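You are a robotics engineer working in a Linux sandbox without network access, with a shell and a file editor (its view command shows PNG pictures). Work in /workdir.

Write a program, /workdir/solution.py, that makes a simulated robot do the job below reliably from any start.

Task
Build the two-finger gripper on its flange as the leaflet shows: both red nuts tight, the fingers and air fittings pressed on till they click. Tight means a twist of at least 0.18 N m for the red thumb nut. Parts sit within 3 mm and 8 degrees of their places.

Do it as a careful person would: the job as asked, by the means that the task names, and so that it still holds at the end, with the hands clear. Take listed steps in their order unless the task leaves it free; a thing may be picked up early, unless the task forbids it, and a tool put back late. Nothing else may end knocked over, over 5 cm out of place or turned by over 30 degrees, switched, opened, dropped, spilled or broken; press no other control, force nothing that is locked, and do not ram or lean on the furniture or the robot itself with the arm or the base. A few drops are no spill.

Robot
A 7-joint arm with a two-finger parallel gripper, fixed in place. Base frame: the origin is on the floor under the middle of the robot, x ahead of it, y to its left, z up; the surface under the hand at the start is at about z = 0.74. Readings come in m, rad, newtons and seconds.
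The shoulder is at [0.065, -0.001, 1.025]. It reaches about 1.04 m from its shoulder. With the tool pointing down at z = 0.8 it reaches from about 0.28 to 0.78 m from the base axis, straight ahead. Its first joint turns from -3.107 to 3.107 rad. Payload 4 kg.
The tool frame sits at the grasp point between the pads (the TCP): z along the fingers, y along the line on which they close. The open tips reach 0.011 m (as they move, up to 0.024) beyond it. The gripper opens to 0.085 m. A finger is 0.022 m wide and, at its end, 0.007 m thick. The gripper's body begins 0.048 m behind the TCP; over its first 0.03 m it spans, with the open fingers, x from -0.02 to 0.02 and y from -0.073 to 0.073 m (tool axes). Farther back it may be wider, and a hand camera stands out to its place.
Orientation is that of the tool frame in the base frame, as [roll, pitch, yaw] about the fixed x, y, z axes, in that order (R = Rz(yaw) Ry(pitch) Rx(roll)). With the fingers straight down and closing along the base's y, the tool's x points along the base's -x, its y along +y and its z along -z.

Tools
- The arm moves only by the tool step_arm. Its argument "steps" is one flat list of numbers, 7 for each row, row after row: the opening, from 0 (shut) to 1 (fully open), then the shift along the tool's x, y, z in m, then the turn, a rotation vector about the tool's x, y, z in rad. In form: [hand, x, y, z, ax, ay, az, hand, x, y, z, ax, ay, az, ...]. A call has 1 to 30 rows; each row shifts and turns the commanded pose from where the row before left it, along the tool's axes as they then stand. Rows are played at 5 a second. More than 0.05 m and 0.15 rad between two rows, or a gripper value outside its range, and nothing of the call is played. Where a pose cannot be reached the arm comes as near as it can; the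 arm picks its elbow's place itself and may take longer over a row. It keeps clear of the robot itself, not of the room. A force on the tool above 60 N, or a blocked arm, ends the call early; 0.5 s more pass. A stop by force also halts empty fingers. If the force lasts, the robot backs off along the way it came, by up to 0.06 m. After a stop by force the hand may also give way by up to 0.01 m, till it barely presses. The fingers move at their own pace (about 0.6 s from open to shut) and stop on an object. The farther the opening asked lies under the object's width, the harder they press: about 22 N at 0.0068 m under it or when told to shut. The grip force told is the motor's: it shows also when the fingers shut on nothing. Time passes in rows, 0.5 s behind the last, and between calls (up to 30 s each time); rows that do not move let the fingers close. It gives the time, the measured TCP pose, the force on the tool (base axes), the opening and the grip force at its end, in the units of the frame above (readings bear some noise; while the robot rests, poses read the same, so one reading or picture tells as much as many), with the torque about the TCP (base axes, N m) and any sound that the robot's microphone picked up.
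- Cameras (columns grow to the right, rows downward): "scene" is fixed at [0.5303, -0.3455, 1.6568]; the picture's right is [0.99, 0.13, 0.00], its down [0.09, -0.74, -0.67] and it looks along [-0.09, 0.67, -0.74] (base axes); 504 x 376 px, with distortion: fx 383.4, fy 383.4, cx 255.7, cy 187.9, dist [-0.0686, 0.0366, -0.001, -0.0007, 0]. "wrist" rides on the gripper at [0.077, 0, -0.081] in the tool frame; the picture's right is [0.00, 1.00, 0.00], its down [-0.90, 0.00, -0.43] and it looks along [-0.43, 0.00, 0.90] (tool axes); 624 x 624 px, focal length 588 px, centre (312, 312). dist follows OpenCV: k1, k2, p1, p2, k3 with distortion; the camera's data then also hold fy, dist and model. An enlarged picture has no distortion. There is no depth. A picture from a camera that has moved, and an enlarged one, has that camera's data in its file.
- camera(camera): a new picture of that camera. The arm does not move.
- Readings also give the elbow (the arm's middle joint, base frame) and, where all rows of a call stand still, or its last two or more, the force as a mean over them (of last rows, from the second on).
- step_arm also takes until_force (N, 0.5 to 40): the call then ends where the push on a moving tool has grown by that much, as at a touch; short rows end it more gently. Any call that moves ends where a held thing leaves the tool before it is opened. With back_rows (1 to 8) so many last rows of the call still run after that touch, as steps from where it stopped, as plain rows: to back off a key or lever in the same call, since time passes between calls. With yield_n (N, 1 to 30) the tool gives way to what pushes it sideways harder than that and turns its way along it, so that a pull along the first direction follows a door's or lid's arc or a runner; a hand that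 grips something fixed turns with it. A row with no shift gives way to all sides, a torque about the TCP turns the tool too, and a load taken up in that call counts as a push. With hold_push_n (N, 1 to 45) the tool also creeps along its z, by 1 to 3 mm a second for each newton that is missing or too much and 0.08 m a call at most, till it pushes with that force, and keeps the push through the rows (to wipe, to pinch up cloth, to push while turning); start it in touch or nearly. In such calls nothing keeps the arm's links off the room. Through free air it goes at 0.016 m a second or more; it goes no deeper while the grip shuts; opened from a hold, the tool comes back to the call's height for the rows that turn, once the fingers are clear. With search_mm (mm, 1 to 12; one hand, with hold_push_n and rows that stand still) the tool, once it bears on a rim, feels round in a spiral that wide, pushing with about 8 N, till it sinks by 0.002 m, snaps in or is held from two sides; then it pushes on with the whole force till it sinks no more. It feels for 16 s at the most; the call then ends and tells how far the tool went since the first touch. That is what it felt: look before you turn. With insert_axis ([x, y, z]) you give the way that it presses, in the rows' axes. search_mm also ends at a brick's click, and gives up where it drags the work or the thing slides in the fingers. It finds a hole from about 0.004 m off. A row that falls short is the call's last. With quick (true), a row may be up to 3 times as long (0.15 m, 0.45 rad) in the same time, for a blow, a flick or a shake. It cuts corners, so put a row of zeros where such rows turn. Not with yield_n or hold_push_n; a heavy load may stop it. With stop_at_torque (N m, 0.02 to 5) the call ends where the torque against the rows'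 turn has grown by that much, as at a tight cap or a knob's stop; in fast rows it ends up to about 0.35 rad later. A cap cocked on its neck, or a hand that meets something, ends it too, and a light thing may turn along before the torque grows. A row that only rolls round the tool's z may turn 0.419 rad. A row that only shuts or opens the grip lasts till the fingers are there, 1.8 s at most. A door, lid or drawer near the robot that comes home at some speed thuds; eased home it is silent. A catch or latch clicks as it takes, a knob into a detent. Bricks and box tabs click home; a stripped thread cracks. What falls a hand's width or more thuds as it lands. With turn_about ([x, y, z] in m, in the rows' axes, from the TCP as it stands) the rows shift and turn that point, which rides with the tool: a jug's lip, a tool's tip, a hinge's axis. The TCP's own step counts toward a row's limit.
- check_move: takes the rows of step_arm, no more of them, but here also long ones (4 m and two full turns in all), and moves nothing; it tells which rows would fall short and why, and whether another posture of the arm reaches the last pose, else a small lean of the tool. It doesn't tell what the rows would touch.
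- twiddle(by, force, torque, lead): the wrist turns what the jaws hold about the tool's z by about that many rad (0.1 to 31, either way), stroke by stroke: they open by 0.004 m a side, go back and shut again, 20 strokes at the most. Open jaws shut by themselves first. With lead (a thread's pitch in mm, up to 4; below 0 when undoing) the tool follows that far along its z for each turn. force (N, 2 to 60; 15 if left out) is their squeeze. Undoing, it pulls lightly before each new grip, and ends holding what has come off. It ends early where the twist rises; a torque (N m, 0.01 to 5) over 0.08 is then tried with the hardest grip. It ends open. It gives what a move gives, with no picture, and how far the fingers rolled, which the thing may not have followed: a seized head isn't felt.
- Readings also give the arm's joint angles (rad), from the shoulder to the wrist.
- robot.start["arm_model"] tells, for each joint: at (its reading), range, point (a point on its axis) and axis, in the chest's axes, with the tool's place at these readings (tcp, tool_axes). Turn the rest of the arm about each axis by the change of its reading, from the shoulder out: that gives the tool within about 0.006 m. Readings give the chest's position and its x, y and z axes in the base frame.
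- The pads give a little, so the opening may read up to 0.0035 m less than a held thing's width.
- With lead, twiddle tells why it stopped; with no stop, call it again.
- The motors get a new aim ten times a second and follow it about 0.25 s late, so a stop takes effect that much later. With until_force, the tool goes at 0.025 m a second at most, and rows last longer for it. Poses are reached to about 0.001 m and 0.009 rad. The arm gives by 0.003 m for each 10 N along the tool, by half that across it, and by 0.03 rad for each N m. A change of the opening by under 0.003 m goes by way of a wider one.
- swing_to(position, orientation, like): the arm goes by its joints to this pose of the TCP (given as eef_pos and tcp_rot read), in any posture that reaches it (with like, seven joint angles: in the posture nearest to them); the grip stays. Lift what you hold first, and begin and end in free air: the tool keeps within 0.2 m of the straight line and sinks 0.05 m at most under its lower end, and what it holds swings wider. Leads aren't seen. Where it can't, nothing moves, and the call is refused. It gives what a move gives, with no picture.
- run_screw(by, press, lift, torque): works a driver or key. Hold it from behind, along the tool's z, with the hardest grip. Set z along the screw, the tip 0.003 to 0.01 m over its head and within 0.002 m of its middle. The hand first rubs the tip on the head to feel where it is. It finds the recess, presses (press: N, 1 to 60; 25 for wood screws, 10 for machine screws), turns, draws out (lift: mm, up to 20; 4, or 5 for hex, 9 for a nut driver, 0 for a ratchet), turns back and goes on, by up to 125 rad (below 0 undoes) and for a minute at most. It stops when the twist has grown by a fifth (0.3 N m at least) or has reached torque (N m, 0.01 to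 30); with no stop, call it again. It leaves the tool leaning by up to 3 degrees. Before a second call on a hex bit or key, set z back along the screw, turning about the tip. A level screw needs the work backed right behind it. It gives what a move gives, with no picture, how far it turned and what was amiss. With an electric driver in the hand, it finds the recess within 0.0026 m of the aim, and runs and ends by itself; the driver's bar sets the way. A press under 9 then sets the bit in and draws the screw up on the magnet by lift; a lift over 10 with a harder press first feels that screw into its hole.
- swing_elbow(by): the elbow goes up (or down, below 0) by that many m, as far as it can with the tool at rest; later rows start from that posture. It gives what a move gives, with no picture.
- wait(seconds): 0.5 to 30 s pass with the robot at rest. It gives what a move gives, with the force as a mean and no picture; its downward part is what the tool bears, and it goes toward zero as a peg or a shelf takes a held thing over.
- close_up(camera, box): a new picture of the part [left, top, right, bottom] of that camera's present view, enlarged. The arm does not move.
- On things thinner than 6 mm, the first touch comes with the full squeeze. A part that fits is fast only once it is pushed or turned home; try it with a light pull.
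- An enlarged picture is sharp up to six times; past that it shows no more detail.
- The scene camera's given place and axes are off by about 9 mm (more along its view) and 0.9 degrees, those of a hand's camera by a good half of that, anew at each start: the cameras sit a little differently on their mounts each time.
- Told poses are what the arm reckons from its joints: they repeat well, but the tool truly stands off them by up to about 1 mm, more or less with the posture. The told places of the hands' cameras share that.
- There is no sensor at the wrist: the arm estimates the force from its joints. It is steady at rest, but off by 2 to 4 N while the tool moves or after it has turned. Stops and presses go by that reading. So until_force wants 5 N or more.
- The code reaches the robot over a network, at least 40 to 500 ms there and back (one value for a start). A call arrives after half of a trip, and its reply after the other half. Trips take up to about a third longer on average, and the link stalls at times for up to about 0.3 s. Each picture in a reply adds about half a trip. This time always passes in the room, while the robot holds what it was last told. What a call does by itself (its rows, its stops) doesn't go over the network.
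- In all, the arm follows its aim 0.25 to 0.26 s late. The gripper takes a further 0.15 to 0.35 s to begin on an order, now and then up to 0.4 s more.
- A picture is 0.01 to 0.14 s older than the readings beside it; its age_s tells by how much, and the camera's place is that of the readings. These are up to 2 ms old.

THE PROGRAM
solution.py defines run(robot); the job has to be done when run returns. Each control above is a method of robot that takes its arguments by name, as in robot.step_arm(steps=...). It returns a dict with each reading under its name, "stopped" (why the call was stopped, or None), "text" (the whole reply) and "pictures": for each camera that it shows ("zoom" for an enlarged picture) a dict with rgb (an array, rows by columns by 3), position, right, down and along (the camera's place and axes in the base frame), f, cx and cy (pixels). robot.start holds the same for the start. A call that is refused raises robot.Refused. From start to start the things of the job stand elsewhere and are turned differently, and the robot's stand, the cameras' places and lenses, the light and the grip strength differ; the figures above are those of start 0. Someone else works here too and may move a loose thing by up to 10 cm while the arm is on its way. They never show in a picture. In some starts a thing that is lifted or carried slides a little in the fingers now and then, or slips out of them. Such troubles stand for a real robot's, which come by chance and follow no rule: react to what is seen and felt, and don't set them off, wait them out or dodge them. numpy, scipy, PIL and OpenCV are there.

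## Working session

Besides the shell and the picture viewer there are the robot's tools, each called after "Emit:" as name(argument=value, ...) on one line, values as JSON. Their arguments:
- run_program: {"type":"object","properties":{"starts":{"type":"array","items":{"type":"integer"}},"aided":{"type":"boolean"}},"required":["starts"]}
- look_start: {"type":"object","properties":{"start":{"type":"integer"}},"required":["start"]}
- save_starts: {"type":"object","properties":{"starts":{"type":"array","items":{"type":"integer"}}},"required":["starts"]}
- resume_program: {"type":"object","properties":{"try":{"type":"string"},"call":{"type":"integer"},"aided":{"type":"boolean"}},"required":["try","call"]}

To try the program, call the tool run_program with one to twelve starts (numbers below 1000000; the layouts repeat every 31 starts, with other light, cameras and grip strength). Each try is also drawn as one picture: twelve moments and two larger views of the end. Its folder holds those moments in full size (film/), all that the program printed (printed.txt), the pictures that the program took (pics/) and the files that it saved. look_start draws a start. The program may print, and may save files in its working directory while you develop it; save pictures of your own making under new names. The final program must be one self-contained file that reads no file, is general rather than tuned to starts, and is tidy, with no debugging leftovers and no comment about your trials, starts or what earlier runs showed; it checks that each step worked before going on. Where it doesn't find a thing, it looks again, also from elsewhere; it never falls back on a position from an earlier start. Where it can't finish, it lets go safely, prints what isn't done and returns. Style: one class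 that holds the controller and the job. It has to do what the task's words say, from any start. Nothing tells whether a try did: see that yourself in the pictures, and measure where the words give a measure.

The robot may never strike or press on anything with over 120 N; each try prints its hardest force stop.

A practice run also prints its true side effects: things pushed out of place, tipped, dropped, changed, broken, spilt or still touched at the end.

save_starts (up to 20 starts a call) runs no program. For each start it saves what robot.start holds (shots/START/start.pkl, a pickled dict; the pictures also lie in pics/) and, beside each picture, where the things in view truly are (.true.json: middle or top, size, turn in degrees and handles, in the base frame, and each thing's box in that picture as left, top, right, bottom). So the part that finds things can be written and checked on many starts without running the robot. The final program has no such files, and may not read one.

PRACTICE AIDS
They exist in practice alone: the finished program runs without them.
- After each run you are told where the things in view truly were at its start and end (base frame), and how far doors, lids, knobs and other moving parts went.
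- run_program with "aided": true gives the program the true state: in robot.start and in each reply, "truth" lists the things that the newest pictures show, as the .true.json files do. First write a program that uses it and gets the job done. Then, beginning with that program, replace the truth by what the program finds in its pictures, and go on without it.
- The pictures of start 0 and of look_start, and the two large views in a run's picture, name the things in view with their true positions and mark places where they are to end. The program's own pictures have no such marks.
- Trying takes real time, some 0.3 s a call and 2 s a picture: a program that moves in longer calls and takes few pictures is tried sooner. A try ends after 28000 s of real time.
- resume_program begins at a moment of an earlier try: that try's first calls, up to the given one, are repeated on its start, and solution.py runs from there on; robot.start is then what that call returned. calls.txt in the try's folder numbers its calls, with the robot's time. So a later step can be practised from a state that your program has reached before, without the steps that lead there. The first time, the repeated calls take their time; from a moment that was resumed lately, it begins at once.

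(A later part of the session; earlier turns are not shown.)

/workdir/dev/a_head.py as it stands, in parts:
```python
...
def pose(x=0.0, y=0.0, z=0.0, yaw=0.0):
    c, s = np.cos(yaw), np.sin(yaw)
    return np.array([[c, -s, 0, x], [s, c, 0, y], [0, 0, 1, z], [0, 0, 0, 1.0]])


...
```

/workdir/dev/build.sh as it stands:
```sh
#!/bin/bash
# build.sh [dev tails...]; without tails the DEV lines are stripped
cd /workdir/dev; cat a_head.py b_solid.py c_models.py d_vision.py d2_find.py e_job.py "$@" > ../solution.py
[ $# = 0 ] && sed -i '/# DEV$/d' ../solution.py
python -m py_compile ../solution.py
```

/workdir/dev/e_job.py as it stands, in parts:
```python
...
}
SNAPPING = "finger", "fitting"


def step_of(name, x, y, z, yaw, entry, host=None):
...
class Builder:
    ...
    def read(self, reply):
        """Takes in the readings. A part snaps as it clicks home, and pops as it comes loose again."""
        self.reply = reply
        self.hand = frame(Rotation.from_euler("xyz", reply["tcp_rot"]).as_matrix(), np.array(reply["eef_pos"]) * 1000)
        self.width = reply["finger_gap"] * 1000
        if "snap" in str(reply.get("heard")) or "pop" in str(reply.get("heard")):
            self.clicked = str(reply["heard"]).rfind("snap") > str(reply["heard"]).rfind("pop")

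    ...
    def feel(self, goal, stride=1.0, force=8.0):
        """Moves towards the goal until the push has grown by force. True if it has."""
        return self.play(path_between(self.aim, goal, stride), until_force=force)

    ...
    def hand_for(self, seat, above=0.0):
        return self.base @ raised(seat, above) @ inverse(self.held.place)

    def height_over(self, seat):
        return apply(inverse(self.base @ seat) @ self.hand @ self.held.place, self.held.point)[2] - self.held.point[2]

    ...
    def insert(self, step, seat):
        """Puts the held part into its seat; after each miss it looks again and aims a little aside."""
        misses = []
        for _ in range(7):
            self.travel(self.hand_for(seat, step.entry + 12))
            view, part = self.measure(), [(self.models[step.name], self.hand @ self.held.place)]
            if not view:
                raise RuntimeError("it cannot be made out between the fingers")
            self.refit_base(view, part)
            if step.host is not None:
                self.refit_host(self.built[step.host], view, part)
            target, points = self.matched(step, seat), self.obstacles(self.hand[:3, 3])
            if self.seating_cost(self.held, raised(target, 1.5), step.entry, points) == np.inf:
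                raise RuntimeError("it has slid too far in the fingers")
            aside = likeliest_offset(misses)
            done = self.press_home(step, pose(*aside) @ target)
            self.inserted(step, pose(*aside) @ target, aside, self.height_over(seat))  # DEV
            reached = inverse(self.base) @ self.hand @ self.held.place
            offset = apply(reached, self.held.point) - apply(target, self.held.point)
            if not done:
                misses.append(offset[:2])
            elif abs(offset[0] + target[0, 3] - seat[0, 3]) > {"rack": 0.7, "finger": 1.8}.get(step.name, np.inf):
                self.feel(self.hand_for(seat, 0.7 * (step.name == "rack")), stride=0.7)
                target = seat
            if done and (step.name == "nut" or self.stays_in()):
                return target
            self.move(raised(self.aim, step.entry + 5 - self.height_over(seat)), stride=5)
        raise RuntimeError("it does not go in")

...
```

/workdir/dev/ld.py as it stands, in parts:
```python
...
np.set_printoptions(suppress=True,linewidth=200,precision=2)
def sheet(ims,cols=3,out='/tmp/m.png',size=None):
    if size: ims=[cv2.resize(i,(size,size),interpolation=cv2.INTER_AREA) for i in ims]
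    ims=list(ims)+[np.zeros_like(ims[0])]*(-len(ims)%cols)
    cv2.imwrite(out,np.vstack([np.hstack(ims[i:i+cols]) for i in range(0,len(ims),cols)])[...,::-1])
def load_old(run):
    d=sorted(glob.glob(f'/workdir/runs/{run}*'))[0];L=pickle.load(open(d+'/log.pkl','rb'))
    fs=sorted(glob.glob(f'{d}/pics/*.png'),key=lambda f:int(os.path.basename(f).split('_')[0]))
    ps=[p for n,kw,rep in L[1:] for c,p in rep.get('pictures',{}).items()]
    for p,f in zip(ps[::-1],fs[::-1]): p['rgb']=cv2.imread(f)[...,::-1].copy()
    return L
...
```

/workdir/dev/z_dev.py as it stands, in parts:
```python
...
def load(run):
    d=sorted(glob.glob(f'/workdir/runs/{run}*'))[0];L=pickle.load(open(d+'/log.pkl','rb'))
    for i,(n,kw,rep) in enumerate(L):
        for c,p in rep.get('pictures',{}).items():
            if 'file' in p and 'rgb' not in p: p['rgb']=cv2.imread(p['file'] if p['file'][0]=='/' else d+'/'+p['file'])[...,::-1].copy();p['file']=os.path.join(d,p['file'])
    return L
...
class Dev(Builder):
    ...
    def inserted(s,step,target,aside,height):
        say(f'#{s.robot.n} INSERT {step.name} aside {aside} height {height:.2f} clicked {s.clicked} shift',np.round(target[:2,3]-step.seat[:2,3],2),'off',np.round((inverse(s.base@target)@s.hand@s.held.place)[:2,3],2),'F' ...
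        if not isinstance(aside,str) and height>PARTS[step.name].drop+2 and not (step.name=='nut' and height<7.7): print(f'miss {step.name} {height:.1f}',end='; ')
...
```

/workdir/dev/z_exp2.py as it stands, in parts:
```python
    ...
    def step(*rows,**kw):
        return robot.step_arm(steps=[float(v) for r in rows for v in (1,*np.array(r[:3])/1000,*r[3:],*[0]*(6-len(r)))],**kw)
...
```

```bash
cd /tmp/w; cat > chk2.py <<'E'
import numpy as np,sys
NOM={'h':(0,-13.5),'r':(6,16.8),'f':(26,9.5),'t':(26,0),'c':(0,0)}
for line in open(sys.argv[1]):
    k,*it=line.strip().split('|');it=[(i.split()[0],np.array(i.split()[1:],float)*[1000,1000,1000,1]) for i in it]
    yaw=[v[3] for n,v in it if n=='h'][0]
    c,s=np.cos(np.radians(yaw)),np.sin(np.radians(yaw));R=np.array([[c,s],[-s,c]])
    b=[v for n,v in it if n=='b'][0]
    o=np.mean([v[:2] for n,v in it if n=='n'],0)
    # the flange stands on a 50 mm grid in its own axes
    print(k,'o',np.round(R@o,1),'b',np.round(R@(b[:2]-o),1),end=' ')
    for side in (1,-1):
        for name in 'rft':
            p=min((side*(R@(v[:2]-o))-NOM[name] for n,v in it if n==name),key=np.linalg.norm)
            print(name,np.round(p,1),end=' ')
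        print('|',end=' ')
    print()
E
python chk2.py ends.txt; ls /workdir/start0/pics; cat /workdir/shots/0/pics/*wrist*.true.json | head -40
```

```text
16 o [149.9 616.6] b [-235.5 -119.5] r [-1.1 -0.5] f [-1.3 -0.3] t [-1.3  0.7] | r [-1.8  0.2] f [-1.3 -0.3] t [-1.3 -0.7] | 
17 o [149.9 616.6] b [-235.5 -119.5] r [1.1 1.6] f [1.6 1.1] t [1.6 2.1] | r [-0.3 -1.2] f [-0.5 -1. ] t [-0.5 -1.4] | 
18 o [ 99.7 666.8] b [-234.8 -120.2] r [0.4 0.9] f [0.9 0.4] t [0.2 0.7] | r [-0.3 -1.2] f [-0.5 -1. ] t [-0.5 -1.4] | 
19 o [ 49.9 566.7] b [-235.1 -119.9] r [-1.4  1.2] f [-0.9  0.8] t [-0.2  1.1] | r [-0.7 -0.9] f [-0.9 -0.7] t [-0.9 -1.1] | 
20 o [-49.9 566.7] b [-235.1 -119.1] r [0.  0.5] f [-0.2  0.8] t [0.5 1.1] | r [-1.4 -0.9] f [-0.2 -0.7] t [-0.2 -1.1] | 
21 o [  0.  567.1] b [-234.8 -120.2] r [ 0.4 -0.5] f [ 0.2 -0.3] t [-0.5 -0. ] | r [ 0.4 -0.5] f [ 0.2 -0.3] t [ 0.2 -0.7] | 
22 o [ 50.2 617.3] b [-234.8 -120.2] r [ 0.4 -0.5] f [ 0.2 -0.3] t [-0.5 -0. ] | r [1.1 0.2] f [0.9 0.4] t [ 0.9 -0. ] | 
23 o [  0.  516.9] b [-234.8 -119.5] r [0.4 0.2] f [ 0.9 -0.3] t [ 0.9 -0.7] | r [-1.8 -0.5] f [-1.3 -1. ] t [-0.5 -0.7] | 
24 o [ 50.2 666.8] b [-235.5 -119.5] r [-1.1  0.9] f [-0.5  0.4] t [-0.5  1.4] | r [ 0.4 -0.5] f [ 0.2 -0.3] t [ 0.2 -0.7] | 
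25 o [  0.  616.6] b [-235.5 -119.5] r [1.1 1.6] f [0.9 1.8] t [0.9 1.4] | r [-0.3 -1.2] f [ 0.2 -1.7] t [ 0.2 -0.7] | 
26 o [  0.  667.5] b [-234.8 -120.2] r [-0.3  0.2] f [-0.5  0.4] t [-0.5 -0. ] | r [ 0.4 -0.5] f [ 0.2 -0.3] t [0.2 0.7] | 
27 o [-49.9 566.7] b [-235.1 -119.1] r [0.7 1.2] f [0.5 0. ] t [0.5 1.1] | r [ 0.  -0.9] f [ 0.5 -1.4] t [-0.2 -1.1] | 
000_scene.json
000_scene.png
000_wrist.json
000_wrist.png
{"time_s": 0.0, "things": [{"name": "gripper housing", "centre": [0.35, 0.61, 0.749], "size": [0.16, 0.085, 0.018], "yaw": -160.0, "tilt": 0, "foot_top_z": [0.74, 0.758], "box": [472, 248, 605, 431]}, {"name": "brass pinion", "centre": [0.401, 0.318, 0.746], "size": [0.027, 0.027, 0.011], "yaw": -93.0, "tilt": 0, "foot_top_z": [0.74, 0.751], "box": [186, 371, 219, 404]}, {"name": "gripper cover", "centre": [0.857, 0.272, 0.744], "size": [0.16, 0.058, 0.008], "yaw": -10.0, "tilt": 0, "foot_top_z": [0.74, 0.748]}, {"name": "toothed rack", "centre": [0.572, 0.198, 0.755], "size": [0.06, 0.013, 0.03], "yaw": -81.0, "tilt": 0, "foot_top_z": [0.74, 0.77], "box": [105, 518, 128, 537]}, {"name": "dowel pin", "centre": [0.526, 0.474, 0.75], "size": [0.01, 0.01, 0.02], "yaw": 74.0, "tilt": 0, "foot_top_z": [0.74, 0.759], "box": [366, 489, 378, 509]}, {"name": "finger tip", "centre": [0.338, 0.337, 0.749], "size": [0.02, 0.02, 0.018], "yaw": -126.0, "tilt": 0, "foot_top_z": [0.74, 0.758], "box": [202, 306, 236, 344]}, {"name": "toothed rack", "centre": [0.359, 0.443, 0.755], "size": [0.06, 0.013, 0.03], "yaw": -89.0, "tilt": 0, "foot_top_z": [0.74, 0.77], "box": [310, 336, 381, 364]}, {"name": "dowel pin", "centre": [0.169, 0.438, 0.75], "size": [0.01, 0.01, 0.02], "yaw": -6.0, "tilt": 0, "foot_top_z": [0.74, 0.759], "box": [340, 105, 355, 123]}, {"name": "finger tip",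 "centre": [0.581, 0.119, 0.749], "size": [0.02, 0.02, 0.018], "yaw": -127.0, "tilt": 0, "foot_top_z": [0.74, 0.758]}, {"name": "jaw sensor", "centre": [0.517, 0.581, 0.757], "size": [0.013, 0.013, 0.034], "yaw": -27.0, "tilt": 0, "foot_top_z": [0.74, 0.774], "box": [475, 481, 497, 515]}, {"name": "snap-on finger", "centre": [0.379, 0.261, 0.764], "size": [0.02, 0.035, 0.049], "yaw": -121.0, "tilt": 0, "foot_top_z": [0.74, 0.789], "box": [116, 342, 155, 390]}, {"name": "red thumb nut", "centre": [0.425, 0.228, 0.747], "size": [0.026, 0.026, 0.015], "yaw": 40.0, "tilt": 0, "foot_top_z": [0.74, 0.755]}, {"name": "air fitting", "centre": [0.132, 0.515, 0.754], "size": [0.016, 0.014, 0.029], "yaw": -109.0, "tilt": 0, "foot_top_z": [0.74, 0.769], "box": [449, 46, 478, 71]}, {"name": "snap-on finger", "centre": [0.593, 0.43, 0.764], "size": [0.02, 0.035, 0.049], "yaw": 171.0, "tilt": 0, "foot_top_z": [0.74, 0.789], "box": [307, 533, 345, 586]}, {"name": "red thumb nut", "centre": [0.627, 0.242, 0.747], "size": [0.026, 0.026, 0.015], "yaw": -171.0, "tilt": 0, "foot_top_z": [0.74, 0.755], "box": [131, 559, 159, 585]}, {"name": "air fitting", "centre": [0.454, 0.274, 0.754], "size": [0.016, 0.014, 0.029], "yaw": 84.0, "tilt": 0, "foot_top_z": [0.74, 0.769], "box": [146, 429, 167, 457]}]}
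```

```bash
cd /workdir/runs; for d in 043_* 040_* 039_*; do echo == $d; grep -E "INSERT (rack|finger|tip) aside \[" $d/dev.txt | sed -E 's/ F .*//; s/aside //' | cut -c1-120; done | head -170
```

```text
== 043_start318
#101 INSERT rack [0. 0.] height -0.02 clicked True shift [-0.02 -0.35] off [-0.02 -0.16]
#122 INSERT rack [0. 0.] height -0.33 clicked True shift [0.11 0.35] off [0.18 0.35]
#303 INSERT finger [0. 0.] height -0.64 clicked True shift [-0.58 -0.45] off [-0.16  0.06]
#411 INSERT finger [0. 0.] height -1.13 clicked True shift [ 0.34 -0.2 ] off [-0.37 -0.46]
#432 INSERT tip [0. 0.] height 0.24 clicked True shift [-1.02 -0.48] off [ 0.23 -0.24]
#453 INSERT tip [0. 0.] height -0.18 clicked True shift [0.82 0.07] off [ 0.32 -0.54]
== 043_start35
#98 INSERT rack [0. 0.] height -0.55 clicked True shift [ 0.   -0.35] off [-0.63  0.28]
#119 INSERT rack [0. 0.] height -0.33 clicked True shift [0.15 0.35] off [-0.2  -0.03]
#323 INSERT finger [0. 0.] height -0.78 clicked True shift [0.01 0.45] off [ 0.01 -0.22]
#348 INSERT finger [0. 0.] height -0.87 clicked True shift [0.89 0.87] off [0.42 0.67]
#369 INSERT tip [0. 0.] height -0.20 clicked True shift [0.08 0.79] off [-0.1   0.07]
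#390 INSERT tip [0. 0.] height -0.44 clicked True shift [0.68 1.17] off [ 1.28 -0.4 ]
== 043_start376
#98 INSERT rack [0. 0.] height 0.09 clicked True shift [ 0.02 -0.35] off [-0.78  0.3 ]
#120 INSERT rack [0. 0.] height -0.19 clicked True shift [0.21 0.35] off [0.06 0.1 ]
#260 INSERT finger [0. 0.] height -0.82 clicked True shift [-0.25 -0.12] off [0.03 0.34]
#285 INSERT finger [0. 0.] height -0.62 clicked True shift [0.97 0.52] off [0.6  0.35]
#306 INSERT tip [0. 0.] height 0.56 clicked True shift [-0.11  0.07] off [-0.36 -0.06]
#327 INSERT tip [0. 0.] height 0.27 clicked True shift [0.13 0.16] off [ 0.   -0.51]
== 043_start409
#103 INSERT rack [0. 0.] height -0.12 clicked True shift [ 0.07 -0.35] off [-0.31  0.82]
#128 INSERT rack [0. 0.] height -0.66 clicked True shift [0.16 0.35] off [ 0.42 -0.01]
#264 INSERT finger [0. 0.] height -0.75 clicked True shift [0.08 0.42] off [0.17 0.09]
#289 INSERT finger [0. 0.] height -0.66 clicked True shift [-0.35  0.29] off [0.08 0.32]
#310 INSERT tip [0. 0.] height -0.16 clicked True shift [0.75 0.76] off [ 0.12 -0.49]
#331 INSERT tip [0. 0.] height 0.18 clicked True shift [-0.24  0.86] off [-0.17  0.68]
== 040_start31
#173 INSERT rack [0. 0.] height -0.05 clicked False shift [-0.09 -0.35] off [-0.51  0.53]
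#193 INSERT rack [0. 0.] height -0.32 clicked False shift [0.09 0.35] off [-1.05 -0.17]
#435 INSERT finger [0. 0.] height -0.34 clicked True shift [-3.69  0.83] off [ 0.04 -0.2 ]
#460 INSERT finger [0. 0.] height -0.38 clicked True shift [0.53 0.02] off [ 0.17 -0.02]
#480 INSERT tip [0. 0.] height 0.22 clicked False shift [-0.75  0.59] off [0.15 0.04]
#500 INSERT tip [0. 0.] height -0.31 clicked False shift [0.44 0.53] off [0.23 0.15]
== 040_start316
#160 INSERT rack [0. 0.] height 0.42 clicked False shift [ 0.17 -0.35] off [-0.62  0.24]
#226 INSERT rack [0. 0.] height 1.09 clicked False shift [0.58 0.35] off [0.57 0.17]
#357 INSERT finger [0. 0.] height -0.61 clicked True shift [-1.61  0.23] off [0.12 0.29]
#381 INSERT finger [0. 0.] height -0.73 clicked True shift [1.15 0.83] off [0.57 0.11]
#401 INSERT tip [0. 0.] height -0.07 clicked False shift [-1.14  0.48] off [ 0.02 -0.35]
#460 INSERT tip [0. 0.] height -0.10 clicked False shift [0.72 0.79] off [ 1.09 -0.24]
== 040_start442
#99 INSERT rack [0. 0.] height -0.18 clicked False shift [ 0.09 -0.35] off [-0.41  0.92]
#119 INSERT rack [0. 0.] height -0.00 clicked False shift [-0.04  0.35] off [-0.23 -0.52]
#247 INSERT finger [0. 0.] height -0.85 clicked True shift [-0.18  0.24] off [-0.05 -0.22]
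#271 INSERT finger [0. 0.] height -0.43 clicked True shift [0.06 0.47] off [-0.13 -0.49]
#291 INSERT tip [0. 0.] height 0.35 clicked False shift [-0.13  0.71] off [ 0.1  -0.31]
#311 INSERT tip [0. 0.] height 0.15 clicked False shift [0.01 1.04] off [-0.17  0.13]
== 040_start448
#102 INSERT rack [0. 0.] height -0.46 clicked False shift [-0.08 -0.35] off [0.23 0.53]
#122 INSERT rack [0. 0.] height 11.72 clicked False shift [0.05 0.35] off [ 0.05 -0.75]
#129 INSERT rack [ 0.1 -0.2] height 11.34 clicked False shift [0.25 0.15] off [-0.07 -0.31]
#136 INSERT rack [-0.6 -0.3] height 0.05 clicked False shift [-0.47  0.05] off [-0.35 -0.39]
#267 INSERT finger [0. 0.] height -0.57 clicked True shift [0.21 0.27] off [-0.31 -0.33]
#291 INSERT finger [0. 0.] height -0.47 clicked True shift [0.44 0.53] off [0.28 0.06]
#311 INSERT tip [0. 0.] height 0.13 clicked False shift [-0.13  0.92] off [ 0.12 -0.43]
#371 INSERT tip [0. 0.] height 0.18 clicked False shift [0.4  1.21] off [0.96 0.37]
== 039_start316
#98 INSERT rack [0. 0.] height -0.19 clicked False shift [ 0.04 -0.35] off [0.04 0.62]
#119 INSERT rack [0. 0.] height -0.07 clicked False shift [0.22 0.35] off [0.23 0.01]
#247 INSERT finger [0. 0.] height -0.77 clicked True shift [-0.03  0.43] off [-0.1   0.15]
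#271 INSERT finger [0. 0.] height -0.96 clicked True shift [0.3  0.67] off [0.24 0.46]
#291 INSERT tip [0. 0.] height -0.13 clicked False shift [0.16 0.92] off [-0.52  0.2 ]
#311 INSERT tip [0. 0.] height 0.34 clicked False shift [0.14 0.8 ] off [-0.03  0.3 ]
== 039_start318
#99 INSERT rack [0. 0.] height 10.84 clicked False shift [ 0.02 -0.35] off [-0.16  0.45]
#106 INSERT rack [ 0.1 -0.4] height -0.36 clicked False shift [ 0.12 -0.75] off [-0.19  0.59]
#126 INSERT rack [0. 0.] height -0.37 clicked False shift [0.04 0.35] off [-0.34 -0.13]
#256 INSERT finger [0. 0.] height -0.87 clicked True shift [-0.58  0.4 ] off [ 0.02 -0.04]
#280 INSERT finger [0. 0.] height -1.13 clicked True shift [0.84 0.42] off [0.66 0.28]
#300 INSERT tip [0. 0.] height 0.19 clicked False shift [-0.54  0.62] off [0.4  0.13]
#320 INSERT tip [0. 0.] height 0.26 clicked False shift [-0.2   0.89] off [-0.26 -0.24]
== 039_start320
#98 INSERT rack [0. 0.] height -0.47 clicked False shift [ 0.01 -0.35] off [0.4 0.3]
#118 INSERT rack [0. 0.] height -0.37 clicked False shift [-0.05  0.35] off [ 0.3  -0.14]
#287 INSERT finger [0. 0.] height -0.96 clicked True shift [-0.42  0.32] off [-0.46  0.26]
#311 INSERT finger [0. 0.] height -1.14 clicked True shift [ 1.61 -0.25] off [0.15 0.25]
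#331 INSERT tip [0. 0.] height 0.22 clicked False shift [-0.2   0.71] off [ 0.28 -0.06]
#351 INSERT tip [0. 0.] height 0.03 clicked False shift [1.52 0.19] off [ 0.52 -0.26]
== 039_start322
#98 INSERT rack [0. 0.] height -0.24 clicked False shift [ 0.06 -0.35] off [-0.32 -0.18]
#119 INSERT rack [0. 0.] height -0.27 clicked False shift [0.13 0.35] off [-0.03  0.18]
#248 INSERT finger [0. 0.] height -0.62 clicked True shift [ 0.13 -0.25] off [-0.06 -0.16]
#272 INSERT finger [0. 0.] height 7.52 clicked False shift [0.75 0.68] off [-0.7  -0.42]
#279 INSERT finger [-0.2 -0.1] height -0.59 clicked True shift [0.55 0.58] off [0.   0.19]
#299 INSERT tip [0. 0.] height 0.07 clicked False shift [0.36 0.03] off [0.43 0.12]
#319 INSERT tip [0. 0.] height -0.29 clicked False shift [0.46 0.51] off [ 0.54 -1.39]
== 039_start343
#100 INSERT rack [0. 0.] height 12.51 clicked False shift [-0.02 -0.35] off [-0.13  0.43]
#107 INSERT rack [ 0.2 -0.4] height -0.10 clicked False shift [ 0.18 -0.75] off [ 0.58 -0.16]
#128 INSERT rack [0. 0.] height 10.54 clicked False shift [0.19 0.35] off [-0.41 -0.4 ]
#135 INSERT rack [-0.2 -0.2] height -0.37 clicked False shift [0.03 0.15] off [-0.27 -0.4 ]
#269 INSERT finger [0. 0.] height -0.35 clicked True shift [-0.42  0.59] off [-0.33 -0.59]
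#293 INSERT finger [0. 0.] height -0.61 clicked True shift [0.23 0.22] off [ 0.06 -0.34]
#313 INSERT tip [0. 0.] height 0.31 clicked False shift [-0.95  0.67] off [-0.53  0.16]
#333 INSERT tip [0. 0.] height 0.27 clicked False shift [0.14 0.83] off [0.46 0.21]
== 039_start375
#97 INSERT rack [0. 0.] height -0.01 clicked False shift [-0.07 -0.35] off [ 0.06 -0.42]
#118 INSERT rack [0. 0.] height 0.15 clicked False shift [0.06 0.35] off [-0.19 -0.18]
#277 INSERT finger [0. 0.] height -0.23 clicked True shift [ 0.59 -0.19] off [ 0.34 -0.02]
#301 INSERT finger [0. 0.] height -0.51 clicked True shift [0.05 0.88] off [0.02 0.41]
#321 INSERT tip [0. 0.] height 10.45 clicked False shift [0.72 0.03] off [0.78 0.05]
#328 INSERT tip [ 0.  -0.2] height 0.41 clicked False shift [ 0.69 -0.19] off [ 0.31 -0.19]
#348 INSERT tip [0. 0.] height 0.12 clicked False shift [0.01 0.76] off [0.3  0.24]
== 039_start376
#96 INSERT rack [0. 0.] height -0.22 clicked False shift [-0.25 -0.35] off [-0.05  0.16]
#116 INSERT rack [0. 0.] height -0.41 clicked False shift [0.27 0.35] off [-0.05  0.17]
#251 INSERT finger [0. 0.] height -0.65 clicked True shift [ 0.1  -0.37] off [0.54 0.01]
#275 INSERT finger [0. 0.] height -0.51 clicked True shift [1.04 0.64] off [0.38 0.3 ]
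#295 INSERT tip [0. 0.] height 0.47 clicked False shift [0.75 0.08] off [-0.24 -0.3 ]
#315 INSERT tip [0. 0.] height 0.03 clicked False shift [0.17 0.56] off [ 0.06 -0.48]
== 039_start383
#102 INSERT rack [0. 0.] height -0.30 clicked False shift [ 0.   -0.35] off [ 0.69 -0.1 ]
#122 INSERT rack [0. 0.] height 10.77 clicked False shift [-0.19  0.35] off [ 0.35 -0.41]
#129 INSERT rack [ 0.2 -0.3] height 11.52 clicked False shift [-0.01  0.05] off [ 0.22 -0.49]
#136 INSERT rack [ 0.3 -0.5] height -0.21 clicked False shift [ 0.09 -0.15] off [-0.46 -0.87]
#340 INSERT finger [0. 0.] height -1.01 clicked True shift [0.01 0.2 ] off [ 0.09 -0.12]
#365 INSERT finger [0. 0.] height -1.25 clicked True shift [ 1.5  -0.47] off [ 0.41 -0.12]
#385 INSERT tip [0. 0.] height 0.51 clicked False shift [-0.26  0.19] off [ 0.09 -0.33]
#405 INSERT tip [0. 0.] height -0.76 clicked False shift [1.16 0.13] off [-0.3  -0.48]
== 039_start411
#98 INSERT rack [0. 0.] height -0.51 clicked False shift [-0.05 -0.35] off [0.91 0.49]
#119 INSERT rack [0. 0.] height -0.06 clicked False shift [-0.04  0.35] off [-0.41 -0.63]
#259 INSERT finger [0. 0.] height -1.01 clicked True shift [0.37 0.22] off [-0.17 -0.68]
#283 INSERT finger [0. 0.] height -1.10 clicked True shift [1.02 0.94] off [0.4  0.86]
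#304 INSERT tip [0. 0.] height -0.63 clicked False shift [-0.19  0.14] off [-0.15 -0.7 ]
#324 INSERT tip [0. 0.] height -0.75 clicked False shift [0.68 0.44] off [0.03 0.59]
== 039_start435
#99 INSERT rack [0. 0.] height 0.24 clicked False shift [ 0.23 -0.35] off [0.38 0.51]
#119 INSERT rack [0. 0.] height 11.93 clicked False shift [-0.4   0.35] off [-0.21 -0.38]
#126 INSERT rack [-0.2 -0.4] height -0.22 clicked False shift [-0.45 -0.05] off [ 0.13 -0.05]
#261 INSERT finger [0. 0.] height -0.78 clicked True shift [0.51 0.01] off [-0.44  0.17]
#285 INSERT finger [0. 0.] height -0.36 clicked True shift [-0.19  0.18] off [ 0.19 -0.19]
#305 INSERT tip [0. 0.] height 0.35 clicked False shift [0.97 0.47] off [-0.53  0.21]
#325 INSERT tip [0. 0.] height 0.20 clicked False shift [-0.22  0.39] off [1.19 0.35]
== 039_start440
#98 INSERT rack [0. 0.] height 11.10 clicked False shift [-0.14 -0.35] off [0.03 1.18]
#105 INSERT rack [ 0.  -0.1] height 10.72 clicked False shift [ 0.01 -0.45] off [-0.02  0.27]
#112 INSERT rack [ 0.2 -0.5] height -0.38 clicked False shift [ 0.23 -0.85] off [-0.37  0.08]
#133 INSERT rack [0. 0.] height 11.23 clicked False shift [-0.03  0.35] off [ 0.51 -0.35]
#140 INSERT rack [ 0.3 -0.1] height -0.32 clicked False shift [0.5  0.25] off [-0.62  0.42]
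#269 INSERT finger [0. 0.] height -0.62 clicked True shift [ 0.05 -0.16] off [-0.31  0.32]
#293 INSERT finger [0. 0.] height -1.56 clicked True shift [-0.87 -0.3 ] off [ 0.29 -0.61]
#313 INSERT tip [0. 0.] height -0.79 clicked False shift [-0.26  0.67] off [ 0.2  -0.03]
#374 INSERT tip [0. 0.] height 10.28 clicked False shift [-1.08  0.75] off [ 1.59 -0.28]
#381 INSERT tip [0. 0.] height 10.66 clicked False shift [-0.94  0.58] off [ 1.07 -0.21]
#388 INSERT tip [ 0.  -0.1] height 10.71 clicked False shift [-1.    0.41] off [0.94 0.2 ]
#395 INSERT tip [ 0.  -0.2] height -0.49 clicked False shift [-0.98  0.22] off [ 0.63 -0.02]
== 039_start449
#96 INSERT rack [0. 0.] height -0.29 clicked False shift [ 0.03 -0.35] off [-0.48  0.7 ]
#133 INSERT rack [0. 0.] height -0.35 clicked False shift [0.06 0.35] off [-0.69  0.05]
#302 INSERT finger [0. 0.] height 0.10 clicked True shift [-0.15  0.3 ] off [-0.17  0.42]
#326 INSERT finger [0. 0.] height 7.52 clicked False shift [-0.07  0.41] off [ 0.6 -0.1]
#333 INSERT finger [0.3 0. ] height -0.69 clicked True shift [0.23 0.41] off [-0.02  0.27]
#353 INSERT tip [0. 0.] height 10.73 clicked False shift [-0.25  0.66] off [ 0.85 -0.45]
#360 INSERT tip [-0.1 -0.1] height 0.36 clicked False shift [-0.12  0.59] off [-0.42 -0.1 ]
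#380 INSERT tip [0. 0.] height -0.28 clicked False shift [0.02 0.73] off [ 0.49 -0.05]
```

```bash
cd /workdir/runs; for s in 17 18 20 22; do echo == $s; sed -n '43,125p' 044_start$s/calls.txt | awk '$4!="step_arm"{printf "%s:%s(%s) ",$1,$4,$2}'; echo; done; ls 044_start17/pics | head -60 | xargs
```

```text
== 17
43:camera(54.6) 46:camera(73.8) 49:camera(79.0) 56:camera(93.0) 64:camera(111.8) 67:camera(116.7) 68:close_up(117.3) 76:camera(132.1) 79:camera(135.8) 82:camera(139.4) 85:camera(143.3) 88:camera(146.9) 91:camera(150.5) 94:camera(154.4) 97:camera(158.1) 100:camera(162.0) 103:camera(165.8) 106:camera(182.8) 107:close_up(183.5) 114:camera(196.4) 115:close_up(196.7) 122:camera(207.8) 123:close_up(208.1) 125:swing_to(211.3) 
== 18
43:camera(55.6) 46:camera(75.5) 49:camera(79.8) 58:camera(98.7) 61:camera(102.3) 63:swing_to(105.2) 65:camera(107.4) 68:camera(111.5) 71:camera(115.0) 74:camera(118.7) 77:camera(122.5) 80:camera(126.3) 83:camera(130.1) 86:camera(133.9) 89:camera(153.6) 92:camera(158.1) 101:camera(177.9) 104:camera(181.5) 107:camera(185.1) 109:swing_to(187.9) 111:camera(190.3) 114:camera(193.9) 117:camera(197.6) 120:camera(201.4) 123:camera(205.2) 
== 20
43:camera(49.6) 46:camera(68.8) 49:camera(73.8) 56:camera(85.9) 64:camera(103.7) 67:camera(108.9) 68:close_up(109.5) 76:camera(122.4) 79:camera(125.7) 82:camera(128.9) 84:swing_to(131.5) 86:camera(133.7) 89:camera(137.0) 92:camera(140.2) 95:camera(143.7) 98:camera(147.2) 101:camera(150.8) 104:camera(154.3) 107:camera(172.6) 108:close_up(173.1) 115:camera(186.4) 116:close_up(186.5) 123:camera(196.7) 124:close_up(196.8) 
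== 22
43:camera(72.9) 46:camera(93.0) 49:camera(98.7) 56:camera(114.7) 64:camera(135.7) 67:camera(143.0) 68:close_up(144.2) 76:camera(161.2) 79:camera(165.8) 82:camera(170.6) 85:camera(175.5) 88:camera(180.1) 91:camera(184.9) 94:camera(189.8) 97:camera(194.7) 100:camera(199.8) 103:camera(204.8) 106:camera(222.2) 107:close_up(223.4) 114:camera(237.6) 115:close_up(238.2) 122:camera(251.2) 123:close_up(251.9) 
000_scene.json 000_scene.png 000_wrist.json 000_wrist.png 001_zoom.json 001_zoom.png 006_wrist.json 006_wrist.png 007_zoom.json 007_zoom.png 008_zoom.json 008_zoom.png 011_wrist.json 011_wrist.png 015_wrist.json 015_wrist.png 019_wrist.json 019_wrist.png 022_wrist.json 022_wrist.png 026_wrist.json 026_wrist.png 030_wrist.json 030_wrist.png 033_wrist.json 033_wrist.png 037_wrist.json 037_wrist.png 041_wrist.json 041_wrist.png 044_wrist.json 044_wrist.png 048_wrist.json 048_wrist.png 052_wrist.json 052_wrist.png 056_wrist.json 056_wrist.png 060_wrist.json 060_wrist.png 069_wrist.json 069_wrist.png 079_wrist.json 079_wrist.png 083_wrist.json 083_wrist.png 084_zoom.json 084_zoom.png 094_wrist.json 094_wrist.png 097_wrist.json 097_wrist.png 101_wrist.json 101_wrist.png 104_wrist.json 104_wrist.png 108_wrist.json 108_wrist.png 111_wrist.json 111_wrist.png
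```

```bash
cd /workdir/runs; cat > /tmp/w/pick.py <<'E'
import glob,cv2,numpy as np,os
def pics(d):
    calls=[l.split() for l in open(d+'/calls.txt') if l.split()[3] in('camera','close_up')]
    fs=sorted(f for f in glob.glob(d+'/pics/*.png') if not os.path.basename(f).startswith('000'))
    assert len(calls)==len(fs),(len(calls),len(fs))
    return {int(c[0]):f for c,f in zip(calls,fs)}
def sheet(rows,size=300):
    out=[]
    for d,ks in rows:
        P=pics(d);r=[]
        for k in ks:
            im=cv2.resize(cv2.imread(P[k]),(size,size),interpolation=cv2.INTER_AREA);cv2.putText(im,f'{d[-2:]} #{k}',(4,16),0,0.55,(0,255,255),2);r.append(im)
        out.append(np.hstack(r))
    w=max(o.shape[1] for o in out)
    cv2.imwrite('/tmp/m.png',np.vstack([np.pad(o,((0,0),(0,w-o.shape[1]),(0,0))) for o in out]))
E
cd /workdir/runs; PYTHONPATH=/tmp/w python - <<'E'
from pick import *
sheet([('044_start17',[67,106]),('044_start20',[67,107]),('044_start22',[67,106]),('044_start18',[49,92])],300)
a=cv2.imread('/tmp/m.png');cv2.imwrite('/tmp/m.png',np.hstack([a[:600],a[600:]]))
import json
for d,ks in [('044_start17',[67,106]),('044_start20',[67,107]),('044_start22',[67,106]),('044_start18',[49,92])]:
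    P=pics(d);print(d,[np.round(json.load(open(P[k][:-3]+'json'))['position'],3).tolist() for k in ks])
E
sed -n '123,175p' 044_start18/calls.txt | awk '$4!="step_arm"{printf "%s:%s(%s) ",$1,$4,$2}'; cat 044_start18/printed.txt
```

```text
123:camera(205.2) 126:camera(209.0) 129:camera(212.9) 132:camera(234.1) 139:camera(251.1) 147:camera(268.9) 149:swing_to(272.6) 151:camera(276.4) 152:close_up(277.1) 159:camera(288.2) 160:close_up(288.5) 167:camera(299.5) 168:close_up(299.8) 171:camera(304.2) 172:close_up(305.6) Step 1, housing: the fingers met something on their way down
Step 6, dowel: it slipped out of the fingersTraceback (most recent call last):
  File "<stdin>", line 1, in <module>
  File "/tmp/w/pick.py", line 1, in <module>
    import glob,cv2,numpy as np,os
ModuleNotFoundError: No module named 'cv2'
```

View /tmp/m.png

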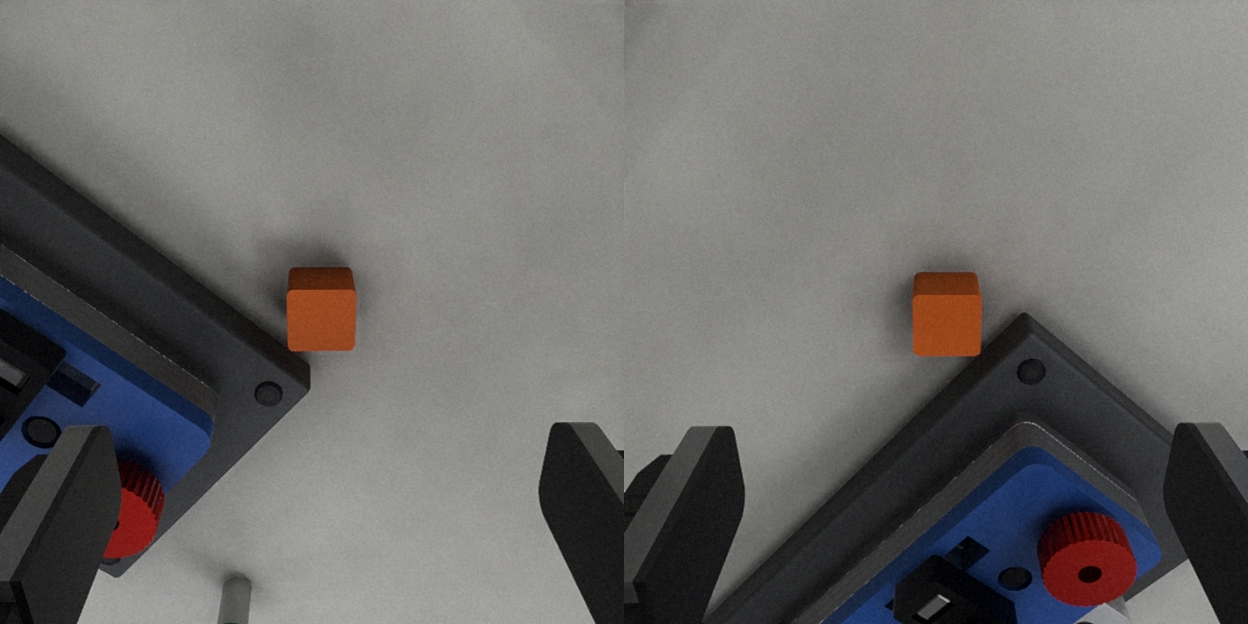

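```bash
cd /workdir/runs; python - <<'E'
import sys;sys.path.insert(0,'/tmp/w')
from pick import *
R=[('044_start17',[67,106]),('044_start20',[67,107]),('044_start22',[67,106]),('044_start18',[49,92,132])]
sheet(R,300)
a=cv2.imread('/tmp/m.png');cv2.imwrite('/tmp/m.png',np.hstack([a[:600,:600],a[600:]]))
import json
for d,ks in R:
    P=pics(d);print(d,[np.round(json.load(open(P[k][:-3]+'json'))['position'],3).tolist() for k in ks])
E
sed -n '46,60p;89,102p' 044_start18/calls.txt | xargs
```

```text
044_start17 [[0.882, 0.139, 0.928], [0.94, 0.165, 0.938]]
044_start20 [[0.504, 0.533, 0.913], [0.463, 0.492, 0.912]]
044_start22 [[0.628, 0.198, 0.914], [0.688, 0.214, 0.912]]
044_start18 [[0.462, 0.644, 0.948], [0.435, 0.699, 0.948], [0.44, 0.721, 0.94]]
46 75.5 s camera 47 77.0 s step_arm 48 79.7 s step_arm 49 79.8 s camera 50 83.4 s step_arm 51 85.6 s step_arm 52 87.0 s step_arm 53 89.5 s step_arm 54 91.0 s step_arm 55 93.2 s step_arm 56 95.3 s step_arm 57 98.4 s step_arm 58 98.7 s camera 59 100.1 s step_arm 60 102.2 s step_arm 89 153.6 s camera 90 155.1 s step_arm 91 158.0 s step_arm 92 158.1 s camera 93 161.4 s step_arm 94 163.3 s step_arm 95 164.8 s step_arm 96 167.1 s step_arm 97 170.7 s step_arm 98 172.8 s step_arm 99 174.9 s step_arm 100 177.7 s step_arm 101 177.9 s camera 102 179.3 s step_arm
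```

View /tmp/m.png

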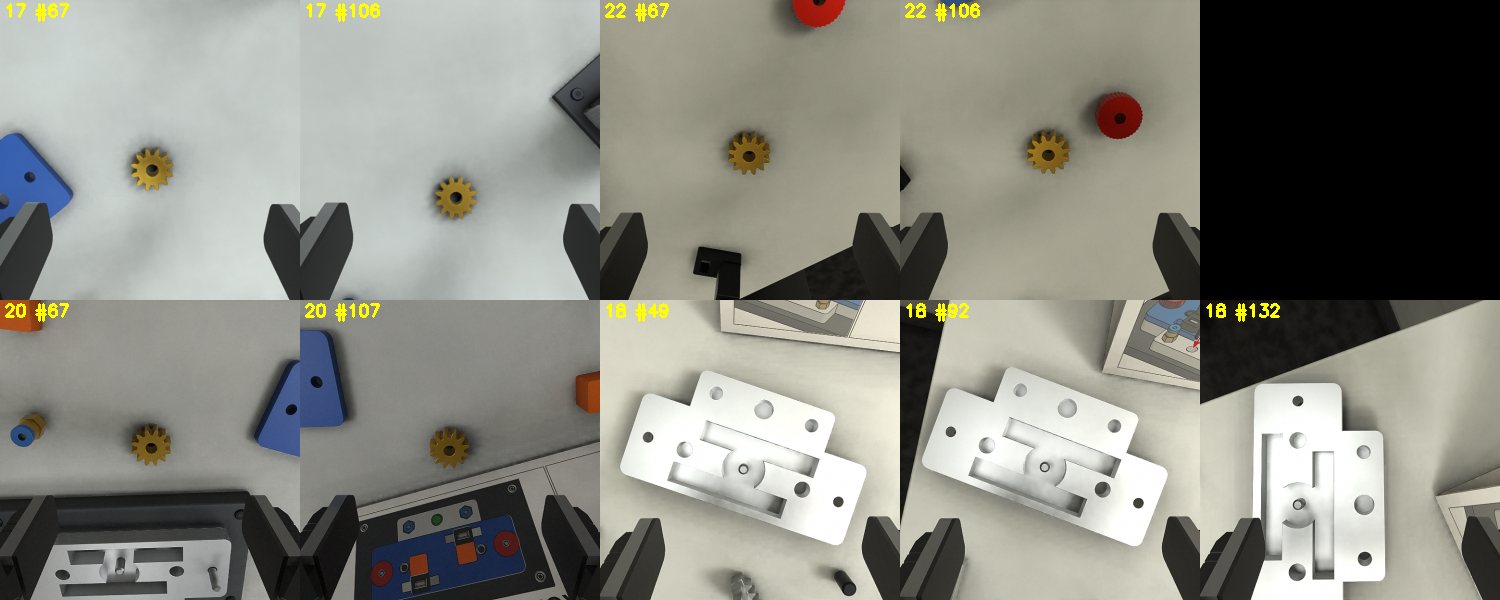

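```bash
cd /workdir/dev; cp e_job.py e_job_v8.py; python - <<'E'
s=open('e_job.py').read()
old='''            elif abs(offset[0] + target[0, 3] - seat[0, 3]) > {"rack": 0.7, "finger": 1.8}.get(step.name, np.inf):
                self.feel(self.hand_for(seat, 0.7 * (step.name == "rack")), stride=0.7)
                target = seat
'''
new='''            elif step.name in SLIDING and abs(offset[0] + target[0, 3] - seat[0, 3]) > 0.7:
                target = pose(seat[0, 3] - target[0, 3]) @ target
                self.feel(self.hand_for(target, 0.7 * (step.name == "rack")), stride=0.7)
                self.inserted(step, target, "centred", self.height_over(seat))  # DEV
'''
assert old in s
s=s.replace(old,new)
s=s.replace('SNAPPING = "finger", "fitting"\n','SNAPPING = "finger", "fitting"\nSLIDING = "rack", "finger"\n')
old='''        """Puts the held part into its seat; after each miss it looks again and aims a little aside."""'''
new='''        """Puts the held part into its seat; after each miss it looks again and aims a little aside.

        A part that slides along the housing is then brought to the middle of its place.
        """'''
assert old in s
s=s.replace(old,new)
open('e_job.py','w').write(s)
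E
./build.sh z_dev.py
```

```text
(no output)
```

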